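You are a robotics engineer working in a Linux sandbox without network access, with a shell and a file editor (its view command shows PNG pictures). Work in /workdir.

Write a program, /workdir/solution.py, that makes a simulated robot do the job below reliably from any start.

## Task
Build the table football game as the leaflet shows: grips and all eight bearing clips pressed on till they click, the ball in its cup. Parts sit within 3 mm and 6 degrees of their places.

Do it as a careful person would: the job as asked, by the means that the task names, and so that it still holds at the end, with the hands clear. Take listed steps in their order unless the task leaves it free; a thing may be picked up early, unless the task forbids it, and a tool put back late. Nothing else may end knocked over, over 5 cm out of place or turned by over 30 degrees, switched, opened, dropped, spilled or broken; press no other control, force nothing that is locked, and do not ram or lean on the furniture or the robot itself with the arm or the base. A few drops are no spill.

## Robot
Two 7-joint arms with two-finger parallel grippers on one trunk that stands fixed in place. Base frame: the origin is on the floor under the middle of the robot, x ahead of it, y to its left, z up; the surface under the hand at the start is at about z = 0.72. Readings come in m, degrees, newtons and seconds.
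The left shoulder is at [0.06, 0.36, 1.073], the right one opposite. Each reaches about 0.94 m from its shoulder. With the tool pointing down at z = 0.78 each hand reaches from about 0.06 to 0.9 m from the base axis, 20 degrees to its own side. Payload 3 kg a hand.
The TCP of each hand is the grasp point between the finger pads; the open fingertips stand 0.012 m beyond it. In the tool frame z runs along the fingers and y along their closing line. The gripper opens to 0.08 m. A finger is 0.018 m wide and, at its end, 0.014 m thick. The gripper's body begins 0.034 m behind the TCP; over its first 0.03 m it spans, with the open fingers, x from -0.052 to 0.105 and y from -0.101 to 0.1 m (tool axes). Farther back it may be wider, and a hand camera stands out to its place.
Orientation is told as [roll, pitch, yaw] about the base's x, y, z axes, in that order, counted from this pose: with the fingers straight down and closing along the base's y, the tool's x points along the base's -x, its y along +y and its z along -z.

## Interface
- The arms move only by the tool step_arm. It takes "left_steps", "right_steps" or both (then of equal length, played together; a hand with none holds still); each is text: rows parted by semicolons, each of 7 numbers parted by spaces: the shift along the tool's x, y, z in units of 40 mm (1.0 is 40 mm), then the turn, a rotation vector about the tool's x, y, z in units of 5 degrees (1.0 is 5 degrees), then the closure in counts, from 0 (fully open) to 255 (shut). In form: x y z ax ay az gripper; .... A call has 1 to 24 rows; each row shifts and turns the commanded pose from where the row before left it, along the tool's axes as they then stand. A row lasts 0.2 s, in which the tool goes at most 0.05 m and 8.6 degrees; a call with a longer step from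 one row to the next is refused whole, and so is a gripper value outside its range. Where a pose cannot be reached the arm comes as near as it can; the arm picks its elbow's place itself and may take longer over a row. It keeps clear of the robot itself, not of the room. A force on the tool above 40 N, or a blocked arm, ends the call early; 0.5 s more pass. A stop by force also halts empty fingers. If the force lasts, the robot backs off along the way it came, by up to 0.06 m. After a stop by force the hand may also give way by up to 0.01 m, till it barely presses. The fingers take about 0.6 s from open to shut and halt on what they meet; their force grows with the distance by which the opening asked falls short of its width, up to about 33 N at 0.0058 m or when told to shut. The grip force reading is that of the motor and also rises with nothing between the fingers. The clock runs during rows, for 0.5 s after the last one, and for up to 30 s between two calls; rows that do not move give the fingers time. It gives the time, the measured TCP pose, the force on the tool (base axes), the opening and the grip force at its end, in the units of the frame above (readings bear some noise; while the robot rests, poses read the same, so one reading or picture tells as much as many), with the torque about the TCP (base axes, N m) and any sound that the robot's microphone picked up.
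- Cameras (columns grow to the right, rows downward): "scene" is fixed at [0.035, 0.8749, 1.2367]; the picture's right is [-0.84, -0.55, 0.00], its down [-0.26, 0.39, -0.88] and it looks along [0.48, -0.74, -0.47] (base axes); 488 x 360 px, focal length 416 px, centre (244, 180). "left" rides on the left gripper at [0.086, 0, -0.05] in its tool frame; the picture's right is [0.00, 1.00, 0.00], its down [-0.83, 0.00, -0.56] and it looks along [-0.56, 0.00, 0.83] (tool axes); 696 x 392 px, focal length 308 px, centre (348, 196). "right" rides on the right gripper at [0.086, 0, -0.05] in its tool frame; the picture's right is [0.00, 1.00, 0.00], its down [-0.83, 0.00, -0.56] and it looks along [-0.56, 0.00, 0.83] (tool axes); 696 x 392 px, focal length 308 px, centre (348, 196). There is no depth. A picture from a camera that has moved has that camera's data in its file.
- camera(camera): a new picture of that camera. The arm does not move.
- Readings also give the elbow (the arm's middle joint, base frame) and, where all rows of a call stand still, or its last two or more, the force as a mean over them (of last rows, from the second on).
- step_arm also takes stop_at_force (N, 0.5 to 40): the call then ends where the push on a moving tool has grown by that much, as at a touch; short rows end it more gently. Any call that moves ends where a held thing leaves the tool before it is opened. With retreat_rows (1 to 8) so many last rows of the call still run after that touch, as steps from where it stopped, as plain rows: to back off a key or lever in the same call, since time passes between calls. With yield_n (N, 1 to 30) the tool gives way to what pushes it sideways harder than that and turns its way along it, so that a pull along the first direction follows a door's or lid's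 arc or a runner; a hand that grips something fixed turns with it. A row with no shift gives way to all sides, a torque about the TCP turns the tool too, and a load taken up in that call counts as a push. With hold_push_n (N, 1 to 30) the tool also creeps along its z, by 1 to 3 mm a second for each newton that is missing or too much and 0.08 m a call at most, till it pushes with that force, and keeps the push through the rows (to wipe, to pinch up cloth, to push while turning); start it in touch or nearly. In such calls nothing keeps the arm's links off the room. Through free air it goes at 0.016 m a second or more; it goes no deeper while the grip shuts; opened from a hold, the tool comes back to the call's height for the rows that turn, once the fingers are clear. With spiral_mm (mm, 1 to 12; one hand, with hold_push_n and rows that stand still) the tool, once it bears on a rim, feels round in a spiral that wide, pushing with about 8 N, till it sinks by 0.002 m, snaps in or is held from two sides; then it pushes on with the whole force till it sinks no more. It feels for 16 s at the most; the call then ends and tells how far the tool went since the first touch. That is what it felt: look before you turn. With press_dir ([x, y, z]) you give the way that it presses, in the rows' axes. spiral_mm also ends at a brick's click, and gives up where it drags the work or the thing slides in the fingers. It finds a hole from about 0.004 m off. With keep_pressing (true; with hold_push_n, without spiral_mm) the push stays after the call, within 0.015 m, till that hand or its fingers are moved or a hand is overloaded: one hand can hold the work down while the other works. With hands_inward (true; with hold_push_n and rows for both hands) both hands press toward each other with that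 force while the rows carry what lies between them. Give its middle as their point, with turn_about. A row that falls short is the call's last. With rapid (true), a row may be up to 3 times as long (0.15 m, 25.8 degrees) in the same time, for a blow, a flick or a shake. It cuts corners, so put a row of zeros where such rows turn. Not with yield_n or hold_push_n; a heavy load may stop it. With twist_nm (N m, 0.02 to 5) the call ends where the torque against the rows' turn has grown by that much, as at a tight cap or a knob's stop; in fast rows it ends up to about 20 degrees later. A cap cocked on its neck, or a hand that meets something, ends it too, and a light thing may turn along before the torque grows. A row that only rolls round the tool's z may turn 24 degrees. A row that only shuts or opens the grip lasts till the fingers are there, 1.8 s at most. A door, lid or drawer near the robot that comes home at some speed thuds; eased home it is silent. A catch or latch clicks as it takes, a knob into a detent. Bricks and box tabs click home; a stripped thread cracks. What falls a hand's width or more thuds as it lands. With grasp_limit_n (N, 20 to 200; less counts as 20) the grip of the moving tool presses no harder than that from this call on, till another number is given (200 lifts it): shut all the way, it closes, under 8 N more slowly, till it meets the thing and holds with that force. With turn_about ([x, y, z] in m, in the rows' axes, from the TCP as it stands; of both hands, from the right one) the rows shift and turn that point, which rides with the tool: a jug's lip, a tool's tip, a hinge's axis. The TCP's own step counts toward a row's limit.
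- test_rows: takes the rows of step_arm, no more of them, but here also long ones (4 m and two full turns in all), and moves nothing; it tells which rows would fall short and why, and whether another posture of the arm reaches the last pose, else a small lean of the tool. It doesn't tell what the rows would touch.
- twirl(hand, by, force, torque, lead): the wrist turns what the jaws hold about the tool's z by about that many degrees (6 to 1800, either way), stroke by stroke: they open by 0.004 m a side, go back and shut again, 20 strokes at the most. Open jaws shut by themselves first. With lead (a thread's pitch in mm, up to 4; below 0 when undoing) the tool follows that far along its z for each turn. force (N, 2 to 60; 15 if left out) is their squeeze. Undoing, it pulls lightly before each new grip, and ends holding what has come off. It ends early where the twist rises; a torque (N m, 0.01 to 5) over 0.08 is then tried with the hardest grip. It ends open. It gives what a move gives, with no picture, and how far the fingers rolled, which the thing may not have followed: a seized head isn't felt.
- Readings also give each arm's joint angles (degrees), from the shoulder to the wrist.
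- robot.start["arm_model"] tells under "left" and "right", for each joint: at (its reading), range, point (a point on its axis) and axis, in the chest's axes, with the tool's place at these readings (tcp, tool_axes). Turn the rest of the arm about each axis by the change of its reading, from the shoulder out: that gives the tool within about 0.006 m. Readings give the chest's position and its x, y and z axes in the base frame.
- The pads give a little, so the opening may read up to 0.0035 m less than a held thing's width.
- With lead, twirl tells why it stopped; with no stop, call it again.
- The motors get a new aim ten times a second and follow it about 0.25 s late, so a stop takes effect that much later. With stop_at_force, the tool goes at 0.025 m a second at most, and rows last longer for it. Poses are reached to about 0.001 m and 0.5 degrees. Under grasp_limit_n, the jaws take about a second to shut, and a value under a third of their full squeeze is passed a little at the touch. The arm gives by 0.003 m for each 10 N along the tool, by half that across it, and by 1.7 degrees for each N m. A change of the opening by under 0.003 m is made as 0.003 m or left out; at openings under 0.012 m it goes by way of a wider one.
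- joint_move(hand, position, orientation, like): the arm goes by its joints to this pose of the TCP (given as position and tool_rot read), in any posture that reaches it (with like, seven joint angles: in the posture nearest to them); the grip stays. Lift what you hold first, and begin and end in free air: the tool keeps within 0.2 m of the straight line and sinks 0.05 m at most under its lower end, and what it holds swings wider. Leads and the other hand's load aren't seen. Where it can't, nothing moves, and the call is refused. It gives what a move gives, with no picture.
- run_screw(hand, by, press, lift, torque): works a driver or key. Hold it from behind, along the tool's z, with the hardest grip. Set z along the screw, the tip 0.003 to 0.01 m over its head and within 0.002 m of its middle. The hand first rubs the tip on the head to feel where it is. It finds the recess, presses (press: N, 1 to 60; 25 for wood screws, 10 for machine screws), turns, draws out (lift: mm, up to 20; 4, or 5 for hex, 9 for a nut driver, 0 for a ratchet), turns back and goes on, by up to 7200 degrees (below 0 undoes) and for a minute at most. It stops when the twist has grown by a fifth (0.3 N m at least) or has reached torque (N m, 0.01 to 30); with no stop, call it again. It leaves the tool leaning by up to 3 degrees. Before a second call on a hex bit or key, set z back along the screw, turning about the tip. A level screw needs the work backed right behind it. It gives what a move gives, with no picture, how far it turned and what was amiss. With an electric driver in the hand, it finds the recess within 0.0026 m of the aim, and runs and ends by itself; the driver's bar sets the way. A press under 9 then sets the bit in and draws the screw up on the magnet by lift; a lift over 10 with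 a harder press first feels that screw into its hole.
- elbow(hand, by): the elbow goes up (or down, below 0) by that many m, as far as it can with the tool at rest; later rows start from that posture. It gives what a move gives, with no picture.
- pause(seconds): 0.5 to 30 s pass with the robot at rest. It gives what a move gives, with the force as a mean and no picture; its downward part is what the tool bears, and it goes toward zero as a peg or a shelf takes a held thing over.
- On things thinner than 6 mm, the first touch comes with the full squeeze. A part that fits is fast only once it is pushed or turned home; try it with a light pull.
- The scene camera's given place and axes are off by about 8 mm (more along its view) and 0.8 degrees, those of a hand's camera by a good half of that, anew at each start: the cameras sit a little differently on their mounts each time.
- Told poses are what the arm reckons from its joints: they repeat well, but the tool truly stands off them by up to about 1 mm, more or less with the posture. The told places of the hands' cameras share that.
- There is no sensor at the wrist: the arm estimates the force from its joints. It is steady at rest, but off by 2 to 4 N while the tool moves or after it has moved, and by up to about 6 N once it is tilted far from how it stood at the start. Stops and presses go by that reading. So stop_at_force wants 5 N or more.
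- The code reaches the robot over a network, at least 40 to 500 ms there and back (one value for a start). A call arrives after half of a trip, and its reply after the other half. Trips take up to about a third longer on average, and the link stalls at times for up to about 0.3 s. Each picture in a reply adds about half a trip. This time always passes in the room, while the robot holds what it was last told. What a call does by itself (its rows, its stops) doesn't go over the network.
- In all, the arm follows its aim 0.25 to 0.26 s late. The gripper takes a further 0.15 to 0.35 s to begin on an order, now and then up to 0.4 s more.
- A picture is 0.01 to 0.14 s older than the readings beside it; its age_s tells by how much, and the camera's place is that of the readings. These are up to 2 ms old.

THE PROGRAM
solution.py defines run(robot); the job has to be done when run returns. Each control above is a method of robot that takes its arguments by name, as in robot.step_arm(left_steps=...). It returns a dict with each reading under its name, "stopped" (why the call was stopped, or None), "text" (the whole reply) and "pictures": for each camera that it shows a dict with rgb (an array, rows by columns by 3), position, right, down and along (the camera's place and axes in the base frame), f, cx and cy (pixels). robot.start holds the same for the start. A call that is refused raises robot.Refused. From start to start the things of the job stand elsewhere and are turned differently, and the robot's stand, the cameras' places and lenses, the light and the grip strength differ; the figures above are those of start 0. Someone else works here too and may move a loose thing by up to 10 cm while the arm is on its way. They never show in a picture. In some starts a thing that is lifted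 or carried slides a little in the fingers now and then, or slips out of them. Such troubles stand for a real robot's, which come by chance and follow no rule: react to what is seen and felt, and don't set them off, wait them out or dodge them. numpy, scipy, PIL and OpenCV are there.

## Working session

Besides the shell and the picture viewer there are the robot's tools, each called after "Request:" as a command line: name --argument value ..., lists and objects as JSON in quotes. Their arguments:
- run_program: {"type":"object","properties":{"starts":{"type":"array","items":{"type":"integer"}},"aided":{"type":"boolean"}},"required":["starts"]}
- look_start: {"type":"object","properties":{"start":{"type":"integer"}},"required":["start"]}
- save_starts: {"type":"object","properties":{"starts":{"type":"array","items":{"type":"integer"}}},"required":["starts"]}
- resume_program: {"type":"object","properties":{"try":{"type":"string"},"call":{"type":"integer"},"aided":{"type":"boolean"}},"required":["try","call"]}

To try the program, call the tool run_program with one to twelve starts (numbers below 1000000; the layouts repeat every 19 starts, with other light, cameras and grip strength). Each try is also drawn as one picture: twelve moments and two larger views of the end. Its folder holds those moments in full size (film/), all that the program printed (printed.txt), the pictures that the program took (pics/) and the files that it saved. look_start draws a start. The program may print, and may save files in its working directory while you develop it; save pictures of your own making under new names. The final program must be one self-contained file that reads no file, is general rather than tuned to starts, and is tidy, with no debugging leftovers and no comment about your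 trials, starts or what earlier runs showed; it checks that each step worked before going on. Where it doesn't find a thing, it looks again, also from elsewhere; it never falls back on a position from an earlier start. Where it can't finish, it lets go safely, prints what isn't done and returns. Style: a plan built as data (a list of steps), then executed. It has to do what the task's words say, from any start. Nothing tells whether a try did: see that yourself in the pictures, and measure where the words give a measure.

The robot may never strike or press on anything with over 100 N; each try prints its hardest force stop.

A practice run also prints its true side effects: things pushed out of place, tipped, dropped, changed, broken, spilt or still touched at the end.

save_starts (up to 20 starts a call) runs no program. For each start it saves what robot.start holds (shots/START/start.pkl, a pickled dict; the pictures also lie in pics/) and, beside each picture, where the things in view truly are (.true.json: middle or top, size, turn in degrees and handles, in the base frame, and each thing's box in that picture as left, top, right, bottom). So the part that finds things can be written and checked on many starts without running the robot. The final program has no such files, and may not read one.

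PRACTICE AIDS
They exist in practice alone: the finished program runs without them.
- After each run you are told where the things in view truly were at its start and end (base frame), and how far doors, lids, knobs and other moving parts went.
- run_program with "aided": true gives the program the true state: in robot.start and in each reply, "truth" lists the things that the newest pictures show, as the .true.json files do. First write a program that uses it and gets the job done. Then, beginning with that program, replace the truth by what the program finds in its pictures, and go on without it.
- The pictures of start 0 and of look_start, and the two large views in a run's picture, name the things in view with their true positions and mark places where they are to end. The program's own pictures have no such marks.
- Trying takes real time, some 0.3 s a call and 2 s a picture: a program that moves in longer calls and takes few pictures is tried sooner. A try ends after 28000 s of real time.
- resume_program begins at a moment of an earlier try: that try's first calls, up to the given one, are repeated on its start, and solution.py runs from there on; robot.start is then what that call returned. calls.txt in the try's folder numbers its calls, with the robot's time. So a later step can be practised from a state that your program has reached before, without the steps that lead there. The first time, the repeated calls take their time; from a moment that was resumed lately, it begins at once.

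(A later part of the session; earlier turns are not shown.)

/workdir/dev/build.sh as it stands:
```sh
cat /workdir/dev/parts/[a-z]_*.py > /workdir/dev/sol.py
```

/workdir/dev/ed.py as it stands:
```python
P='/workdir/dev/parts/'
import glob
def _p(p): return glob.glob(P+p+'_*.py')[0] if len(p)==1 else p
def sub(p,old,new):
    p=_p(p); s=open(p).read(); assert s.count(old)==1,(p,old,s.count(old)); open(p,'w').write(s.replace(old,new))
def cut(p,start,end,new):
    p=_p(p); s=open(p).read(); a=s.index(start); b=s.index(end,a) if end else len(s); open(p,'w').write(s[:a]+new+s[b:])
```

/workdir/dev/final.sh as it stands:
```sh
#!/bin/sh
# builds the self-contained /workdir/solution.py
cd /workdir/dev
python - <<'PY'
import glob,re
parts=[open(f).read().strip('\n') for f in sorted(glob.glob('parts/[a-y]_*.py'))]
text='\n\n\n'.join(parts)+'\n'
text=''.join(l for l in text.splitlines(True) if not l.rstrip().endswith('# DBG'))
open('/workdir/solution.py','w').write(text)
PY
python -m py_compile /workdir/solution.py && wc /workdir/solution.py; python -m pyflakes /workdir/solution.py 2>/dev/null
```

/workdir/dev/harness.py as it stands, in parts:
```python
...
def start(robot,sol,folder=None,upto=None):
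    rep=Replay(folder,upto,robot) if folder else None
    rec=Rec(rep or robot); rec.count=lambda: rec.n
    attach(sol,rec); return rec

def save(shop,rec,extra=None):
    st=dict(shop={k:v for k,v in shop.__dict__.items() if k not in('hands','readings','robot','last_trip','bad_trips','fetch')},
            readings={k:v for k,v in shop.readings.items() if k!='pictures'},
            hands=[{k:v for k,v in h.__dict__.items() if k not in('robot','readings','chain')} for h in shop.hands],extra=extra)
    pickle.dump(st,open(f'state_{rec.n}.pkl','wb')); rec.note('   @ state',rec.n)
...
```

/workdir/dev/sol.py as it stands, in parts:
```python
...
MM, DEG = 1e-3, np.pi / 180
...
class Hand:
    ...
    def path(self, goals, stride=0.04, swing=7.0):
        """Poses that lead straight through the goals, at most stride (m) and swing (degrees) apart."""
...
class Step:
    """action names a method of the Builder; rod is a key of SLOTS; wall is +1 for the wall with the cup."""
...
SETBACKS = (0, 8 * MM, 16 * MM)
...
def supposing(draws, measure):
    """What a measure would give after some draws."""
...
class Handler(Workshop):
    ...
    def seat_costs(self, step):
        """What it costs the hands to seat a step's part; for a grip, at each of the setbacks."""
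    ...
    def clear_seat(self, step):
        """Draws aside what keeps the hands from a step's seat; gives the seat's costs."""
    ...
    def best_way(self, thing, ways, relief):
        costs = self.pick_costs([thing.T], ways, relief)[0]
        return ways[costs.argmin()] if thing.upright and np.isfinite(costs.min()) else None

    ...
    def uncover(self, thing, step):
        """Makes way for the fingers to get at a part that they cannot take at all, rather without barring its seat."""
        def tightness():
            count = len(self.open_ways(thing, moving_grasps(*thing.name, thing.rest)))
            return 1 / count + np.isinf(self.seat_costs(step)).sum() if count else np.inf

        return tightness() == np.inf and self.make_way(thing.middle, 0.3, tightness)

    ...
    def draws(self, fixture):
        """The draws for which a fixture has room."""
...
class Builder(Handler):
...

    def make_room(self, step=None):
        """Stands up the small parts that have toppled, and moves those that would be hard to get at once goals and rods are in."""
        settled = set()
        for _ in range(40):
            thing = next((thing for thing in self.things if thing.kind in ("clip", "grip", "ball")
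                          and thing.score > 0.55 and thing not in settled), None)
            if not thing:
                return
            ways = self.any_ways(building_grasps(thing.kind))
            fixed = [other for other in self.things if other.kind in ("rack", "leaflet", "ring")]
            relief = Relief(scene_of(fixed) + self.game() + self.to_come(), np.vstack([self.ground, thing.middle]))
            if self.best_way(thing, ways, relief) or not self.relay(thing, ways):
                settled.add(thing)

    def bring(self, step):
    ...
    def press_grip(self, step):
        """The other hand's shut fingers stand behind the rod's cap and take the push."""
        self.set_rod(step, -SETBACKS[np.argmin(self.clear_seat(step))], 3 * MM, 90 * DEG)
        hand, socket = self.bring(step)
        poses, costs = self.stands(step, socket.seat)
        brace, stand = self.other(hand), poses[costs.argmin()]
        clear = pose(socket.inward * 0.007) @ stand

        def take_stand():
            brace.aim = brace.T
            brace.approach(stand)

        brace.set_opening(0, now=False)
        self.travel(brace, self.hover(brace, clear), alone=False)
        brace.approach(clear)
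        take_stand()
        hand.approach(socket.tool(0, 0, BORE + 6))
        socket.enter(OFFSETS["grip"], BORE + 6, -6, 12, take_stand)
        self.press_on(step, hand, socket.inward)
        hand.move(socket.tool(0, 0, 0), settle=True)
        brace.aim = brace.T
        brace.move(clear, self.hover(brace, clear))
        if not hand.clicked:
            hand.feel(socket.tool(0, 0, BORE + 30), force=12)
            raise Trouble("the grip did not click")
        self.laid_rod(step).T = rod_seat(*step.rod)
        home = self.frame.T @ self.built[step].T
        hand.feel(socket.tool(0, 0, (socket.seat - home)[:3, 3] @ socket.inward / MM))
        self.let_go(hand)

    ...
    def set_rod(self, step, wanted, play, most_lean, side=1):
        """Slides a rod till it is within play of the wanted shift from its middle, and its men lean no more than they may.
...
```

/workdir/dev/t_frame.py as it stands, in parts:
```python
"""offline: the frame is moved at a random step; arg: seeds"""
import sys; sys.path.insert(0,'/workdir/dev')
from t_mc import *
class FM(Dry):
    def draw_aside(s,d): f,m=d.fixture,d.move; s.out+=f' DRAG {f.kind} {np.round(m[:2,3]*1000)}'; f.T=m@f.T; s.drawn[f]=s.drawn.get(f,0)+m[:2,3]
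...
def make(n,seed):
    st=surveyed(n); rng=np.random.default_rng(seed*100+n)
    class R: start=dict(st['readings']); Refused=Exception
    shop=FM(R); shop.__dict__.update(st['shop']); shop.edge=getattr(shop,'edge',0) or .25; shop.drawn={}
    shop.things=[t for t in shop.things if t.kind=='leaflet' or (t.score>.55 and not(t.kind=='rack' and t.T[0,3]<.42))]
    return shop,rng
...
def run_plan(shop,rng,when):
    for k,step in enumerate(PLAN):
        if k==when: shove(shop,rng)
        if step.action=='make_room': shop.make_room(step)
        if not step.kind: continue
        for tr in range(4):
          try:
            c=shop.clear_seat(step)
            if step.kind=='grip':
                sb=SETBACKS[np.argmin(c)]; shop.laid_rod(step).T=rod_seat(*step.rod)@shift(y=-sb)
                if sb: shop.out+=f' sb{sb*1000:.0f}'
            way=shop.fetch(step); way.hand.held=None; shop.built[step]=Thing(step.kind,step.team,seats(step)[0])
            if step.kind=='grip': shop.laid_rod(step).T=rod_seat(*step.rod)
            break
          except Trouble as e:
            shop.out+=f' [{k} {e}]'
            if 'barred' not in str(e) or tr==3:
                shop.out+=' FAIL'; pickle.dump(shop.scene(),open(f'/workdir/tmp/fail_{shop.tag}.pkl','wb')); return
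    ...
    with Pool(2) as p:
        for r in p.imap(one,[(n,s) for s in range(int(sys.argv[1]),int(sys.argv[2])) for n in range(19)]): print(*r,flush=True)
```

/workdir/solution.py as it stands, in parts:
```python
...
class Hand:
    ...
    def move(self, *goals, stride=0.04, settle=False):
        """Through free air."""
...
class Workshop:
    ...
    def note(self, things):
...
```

View /workdir/tmp/a.png

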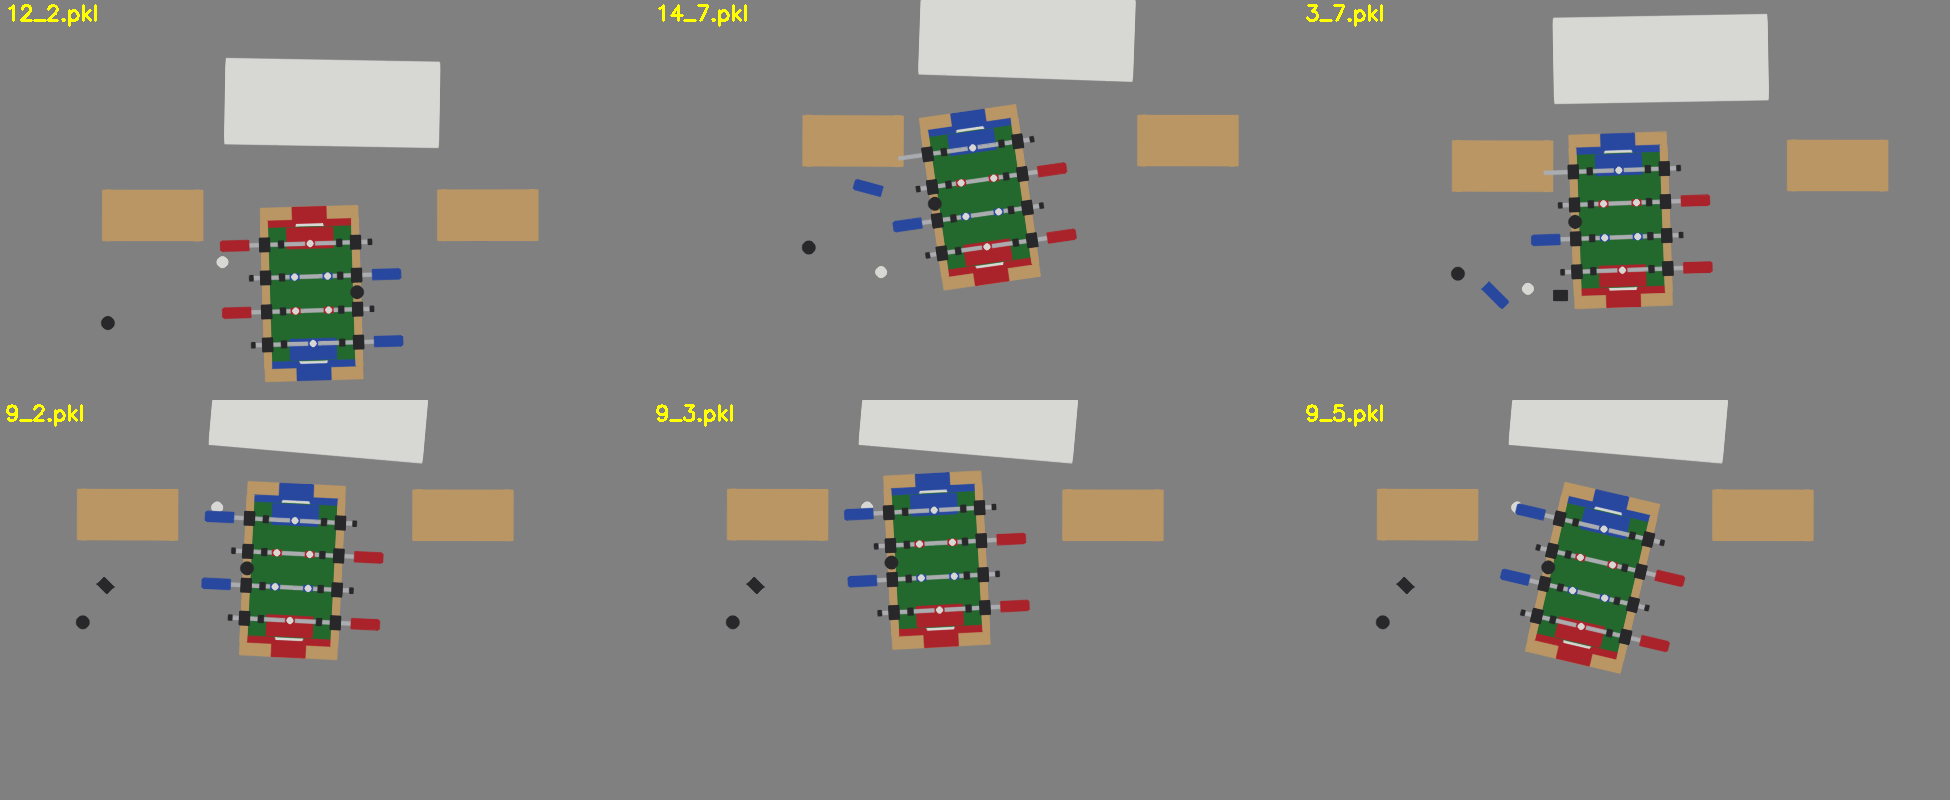

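```bash
cd /workdir; cat > /tmp/e3.py <<'E'
import sys; sys.path.insert(0,'/workdir/dev')
from ed import *
sub('i','''        self.set_rod(step, -SETBACKS[np.argmin(self.clear_seat(step))], 3 * MM, 90 * DEG)
''','''        setback = SETBACKS[np.argmin(self.clear_seat(step))]
        self.make_room()
        self.set_rod(step, -setback, 3 * MM, 90 * DEG)
''')
sub('i','once goals and rods are in.','once the game is built.')
sub('/workdir/dev/t_frame.py','''                sb=SETBACKS[np.argmin(c)];''','''                sb=SETBACKS[np.argmin(c)]; k0=shop.out.count('<'); shop.make_room(); shop.out+=' room'*(shop.out.count('<')-k0);''')
sub('/workdir/dev/t_frame.py','''[(n,s) for s in range(int(sys.argv[1]),int(sys.argv[2])) for n in range(19)]''','''[tuple(map(int,a.split('_'))) for a in sys.argv[1:]] if '_' in sys.argv[1] else [(n,s) for s in range(int(sys.argv[1]),int(sys.argv[2])) for n in range(19)]''')
E
python /tmp/e3.py; sh dev/build.sh; export OMP_NUM_THREADS=1 OPENBLAS_NUM_THREADS=1; python dev/t_frame.py 12_2 9_2 9_3 9_5; python dev/t_frame.py 0 1; cat dev/drive.py dev/wrap.sh
```

```text
12 2 1 29s  shove[-33.  39.] to [414.  70.] -178 DRAG frame [ -0. -42.] room
9 2 9 19s  shove[-13.  74.] to [660. 108.] -3 room sb16 [22 there is no room to take the ball] FAIL
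9 3 7 18s  shove[ 8. 43.] to [681.  77.] 3 room [22 there is no room to take the ball] FAIL
9 5 17 18s  shove[-27.  74.] to [645. 108.] -13 room [22 there is no room to take the ball] FAIL
0 0 -1 16s  sb8
1 0 -1 16s 
2 0 -1 17s 
3 0 -1 17s  sb8
4 0 -1 30s 
5 0 -1 15s 
6 0 -1 15s 
7 0 -1 15s 
8 0 -1 15s 
9 0 -1 13s 
10 0 -1 15s 
11 0 -1 23s 
12 0 -1 18s 
13 0 -1 19s 
14 0 -1 16s 
15 0 -1 14s 
16 0 -1 13s 
17 0 -1 16s 
18 0 -1 15s  sb8
"""dev only: runs the plan with a trace, saving the state before each step; drops=p lets parts fall on purpose"""
import sys,os,time,traceback,shutil,importlib.util
os.environ['OMP_NUM_THREADS']=os.environ['OPENBLAS_NUM_THREADS']='1'
sys.path.insert(0,'/workdir/dev')
import cv2; cv2.setNumThreads(1)
import numpy as np
import sol,harness
def dropper(shop,rec,p,kinds,seed):
    rng=np.random.default_rng(seed); bring=shop.fetch; done=set()
    def fetch(step):
        way=bring(step); hand=way.hand
        if step in done or step.kind not in kinds or rng.random()>p: return way
        done.add(step)
        a,b=hand.T[:3,3],(shop.frame.T@way.seat)[:3,3]
        for _ in range(30):
            q=a+(b-a)*rng.uniform(0,.9); l=sol.at(sol.inv(shop.frame.T),q)
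            if step.kind in('goal',*sol.MEN) or abs(l[0])>.2 or abs(l[1])>.14: break
        else: q=a
        T=sol.tool((q[0],q[1],max(sol.TABLE+.16,hand.T[2,3])),sol.heading(hand.T@sol.DOWN),rng.uniform(-15,35))@sol.turn('x',rng.uniform(-12,12))
        if step.kind in sol.MEN: T=sol.raised(T,.03)
        try: shop.travel(hand,T)
        except sol.Trouble:
            if hand.slipped: raise
        d=(b-a)*[1,1,0]; d*=.02/np.linalg.norm(d); T=hand.aim
        hand.closure=0; hand.play([sol.pose(d*k)@T for k in(1,2,3)]); hand.set_opening(0)
        raise sol.Trouble('TEST DROP '+step.kind)
    shop.fetch=fetch
def zoner(shop,rec,seed):
    rng=np.random.default_rng(seed); bring=shop.fetch; chosen=[sol.PLAN[rng.choice([10,12,14,15,17,18,19,20])]]
    def fetch(step):
        way=bring(step); hand=way.hand
        if step not in chosen: return way
        chosen.clear()
        l=sol.at(sol.inv(shop.frame.T),hand.T[:3,3]); q=sol.at(shop.frame.T,[rng.choice([-.067,0,.067,.13,-.13]),np.sign(l[1])*rng.uniform(.118,.135),0])
        shop.travel(hand,sol.tool((q[0],q[1],sol.TABLE+.112),sol.heading(shop.frame.T)+(180 if abs(sol.heading(shop.frame.T))>90 else 0)+rng.uniform(-25,25)))
        hand.set_opening(.05); hand.set_opening(0)
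        raise sol.Trouble('TEST DROP '+step.kind)
    shop.fetch=fetch
def drive(robot,zone=False,resume=None,only=None,until=None,maxfails=1,tries=None,drops=0,kinds=('goal','keeper','striker','clip','grip','ball'),seed=0):
    fails=0; sol.TRIES=tries or sol.TRIES
    shutil.copy('/workdir/dev/sol.py','sol_used.py')
    if resume: shop,rec,first=harness.restore(robot,sol,*resume,sol.Builder)
    else:
        rec=harness.start(robot,sol); shop=sol.Builder(rec); first=0
    if drops: dropper(shop,rec,drops,kinds,seed+int(abs(shop.readings['left_position'][0])*1e4))
    if zone: zoner(shop,rec,seed+int(abs(shop.readings['left_position'][0])*1e4))
    t0=time.time()
    try:
        for k,step in enumerate(sol.PLAN):
            if k<first or (only and k not in only): continue
            if until is not None and k>=until: break
            if k: harness.save(shop,rec,k)
            rec.note('   ## STEP',k,step,f'cpu{time.process_time():.0f} real{time.time()-t0:.0f}')
            if not sol.carry_out(shop,step):
                print('GAVE UP at',k,step); fails+=1
                if fails>=maxfails: break
        else: print('built' if not fails else 'ended')
    except Exception:
        print(''.join(traceback.format_exc().splitlines(True)[-7:])); rec.note(traceback.format_exc())
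    harness.save(shop,rec,k)
    print(f'calls {rec.n} t {shop.readings["t"]:.0f} cpu {time.process_time():.0f} real {time.time()-t0:.0f}')
#!/bin/sh
# dev wrapper: sh wrap.sh "drive arguments"
sh /workdir/dev/build.sh
printf 'import sys\nsys.path.insert(0,"/workdir/dev")\nfrom drive import drive\ndef run(robot): drive(robot,%s)\n' "$1" > /workdir/solution.py
cat /workdir/solution.py
```

```bash
cd /workdir; cat > /tmp/d.py <<'E'
import sys; sys.path.insert(0,'/workdir/dev')
from t_frame import *
shop,rng=make(9,3); shop.tag='x'
when=rng.choice([1,2,3,3,5,7,9,13,17])
import sol
orig=FM.relay
def relay(s,thing,ways):
    r=orig(s,thing,ways); print('relay',thing.name,thing.middle,thing.score,len(s.built),r,'->',s.things[-1].middle); return r
FM.relay=relay
run_plan(shop,rng,when)
for t in shop.things: print(t.name,t.middle,t.score)
E
export OMP_NUM_THREADS=1 OPENBLAS_NUM_THREADS=1; python /tmp/d.py
```

```text
relay ('clip', '') [0.602 0.214 0.729] 0.9400599316939993 0 True -> [0.61  0.5   0.729]
relay ('clip', '') [0.712 0.396 0.729] 0.555492233115276 0 True -> [0.63  0.44  0.729]
relay ('clip', '') [ 0.735 -0.116  0.729] 0.7169880439956756 0 True -> [ 0.55  -0.29   0.729]
relay ('grip', 'blue') [0.648 0.25  0.73 ] 0.9013150969921198 14 True -> [0.59 0.37 0.73]
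relay ('ball', '') [0.786 0.217 0.73 ] 0.8801555476498261 14 False -> [0.59 0.37 0.73]
relay ('ball', '') [0.786 0.217 0.73 ] 0.8801555476498261 15 False -> [0.59 0.37 0.73]
relay ('ball', '') [0.786 0.217 0.73 ] 0.8801555476498261 16 False -> [0.59 0.37 0.73]
relay ('ball', '') [0.786 0.217 0.73 ] 0.8801555476498261 17 False -> [0.63  0.44  0.729]
relay ('ball', '') [0.786 0.217 0.73 ] 0.8801555476498261 18 False -> [0.63  0.44  0.729]
('rack', '') [ 0.771 -0.275  0.749] 0.7029909085509907
('rack', '') [0.772 0.396 0.749] 0.6289478003565472
('leaflet', '') [0.979 0.013 0.854] 237.2055684365134
('ball', '') [0.786 0.217 0.73 ] 0.8801555476498261
('ring', '') [0.556 0.485 0.724] 0.693040619311048
('clip', '') [0.63  0.44  0.729] 0.555492233115276
```

```bash
cd /workdir; cat > /tmp/e4.py <<'E'
import sys; sys.path.insert(0,'/workdir/dev')
from ed import *
sub('i','''        setback = SETBACKS[np.argmin(self.clear_seat(step))]
        self.make_room()
        self.set_rod(step, -setback, 3 * MM, 90 * DEG)
''','''        self.clear_seat(step)
        self.make_room(step)
        self.set_rod(step, -SETBACKS[np.argmin(self.clear_seat(step))], 3 * MM, 90 * DEG)
''')
sub('i','def make_room(self, step=None):','def make_room(self, step=Step("make_room")):')
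sub('i','''            if self.best_way(thing, ways, relief) or not self.relay(thing, ways):
                settled.add(thing)
''','''            last_chance = step.kind == "grip" and thing.kind != "clip"
            if self.best_way(thing, ways, relief) or not (self.relay(thing, ways) or (last_chance and self.uncover(thing, step))):
                settled.add(thing)
''')
sub('/workdir/dev/t_frame.py','''sb=SETBACKS[np.argmin(c)]; k0=shop.out.count('<'); shop.make_room();''','''k0=shop.out.count('<'); shop.make_room(step); sb=SETBACKS[np.argmin(shop.clear_seat(step))];''')
E
python /tmp/e4.py; sh dev/build.sh; export OMP_NUM_THREADS=1 OPENBLAS_NUM_THREADS=1; python dev/t_frame.py 12_2 9_2 9_3 9_5
```

```text
12 2 1 28s  shove[-33.  39.] to [414.  70.] -178 DRAG frame [ -0. -42.] room
9 2 9 18s  shove[-13.  74.] to [660. 108.] -3 DRAG frame [ -0. -42.] room room
9 3 7 19s  shove[ 8. 43.] to [681.  77.] 3 DRAG frame [ -0. -42.] room room
9 5 17 19s  shove[-27.  74.] to [645. 108.] -13 DRAG frame [ -0. -42.] room room
```

```bash
cd /workdir; cat > /tmp/e5.py <<'E'
import sys; sys.path.insert(0,'/workdir/dev')
from ed import *
D='/workdir/dev/drive.py'
sub(D,'def drive(robot,zone=False,','''def shover(shop,rec,rng):
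    grips=[s for s in sol.PLAN if s.kind=='grip' and s not in shop.built]
    for aside in rng.permutation([.055,.07,.085]):
        sol.ASIDE=aside; shop.drawn={}
        ds=[d for d in shop.draws(shop.frame) if sol.supposing([d],lambda: any(min(shop.seat_costs(g))==np.inf for g in grips))]
        if ds:
            d=ds[rng.integers(len(ds))]; print('SHOVE',np.round(d.move[:2,3]*1000)); rec.note('SHOVE',d.move[:2,3])
            try: shop.draw_aside(d)
            except sol.Trouble as e: print('shove trouble',e); shop.upset=True
            break
    sol.ASIDE=.042; shop.drawn={}
def drive(robot,shove=False,zone=False,''')
sub(D,'''            if k: harness.save(shop,rec,k)
''','''            if shove and k==17: shover(shop,rec,np.random.default_rng(seed+int(abs(robot.start['left_position'][0])*1e4)))
            if k: harness.save(shop,rec,k)
''')
E
python /tmp/e5.py
sh dev/wrap.sh "shove=True,maxfails=2"
```

```text
import sys
sys.path.insert(0,"/workdir/dev")
from drive import drive
def run(robot): drive(robot,shove=True,maxfails=2)
```

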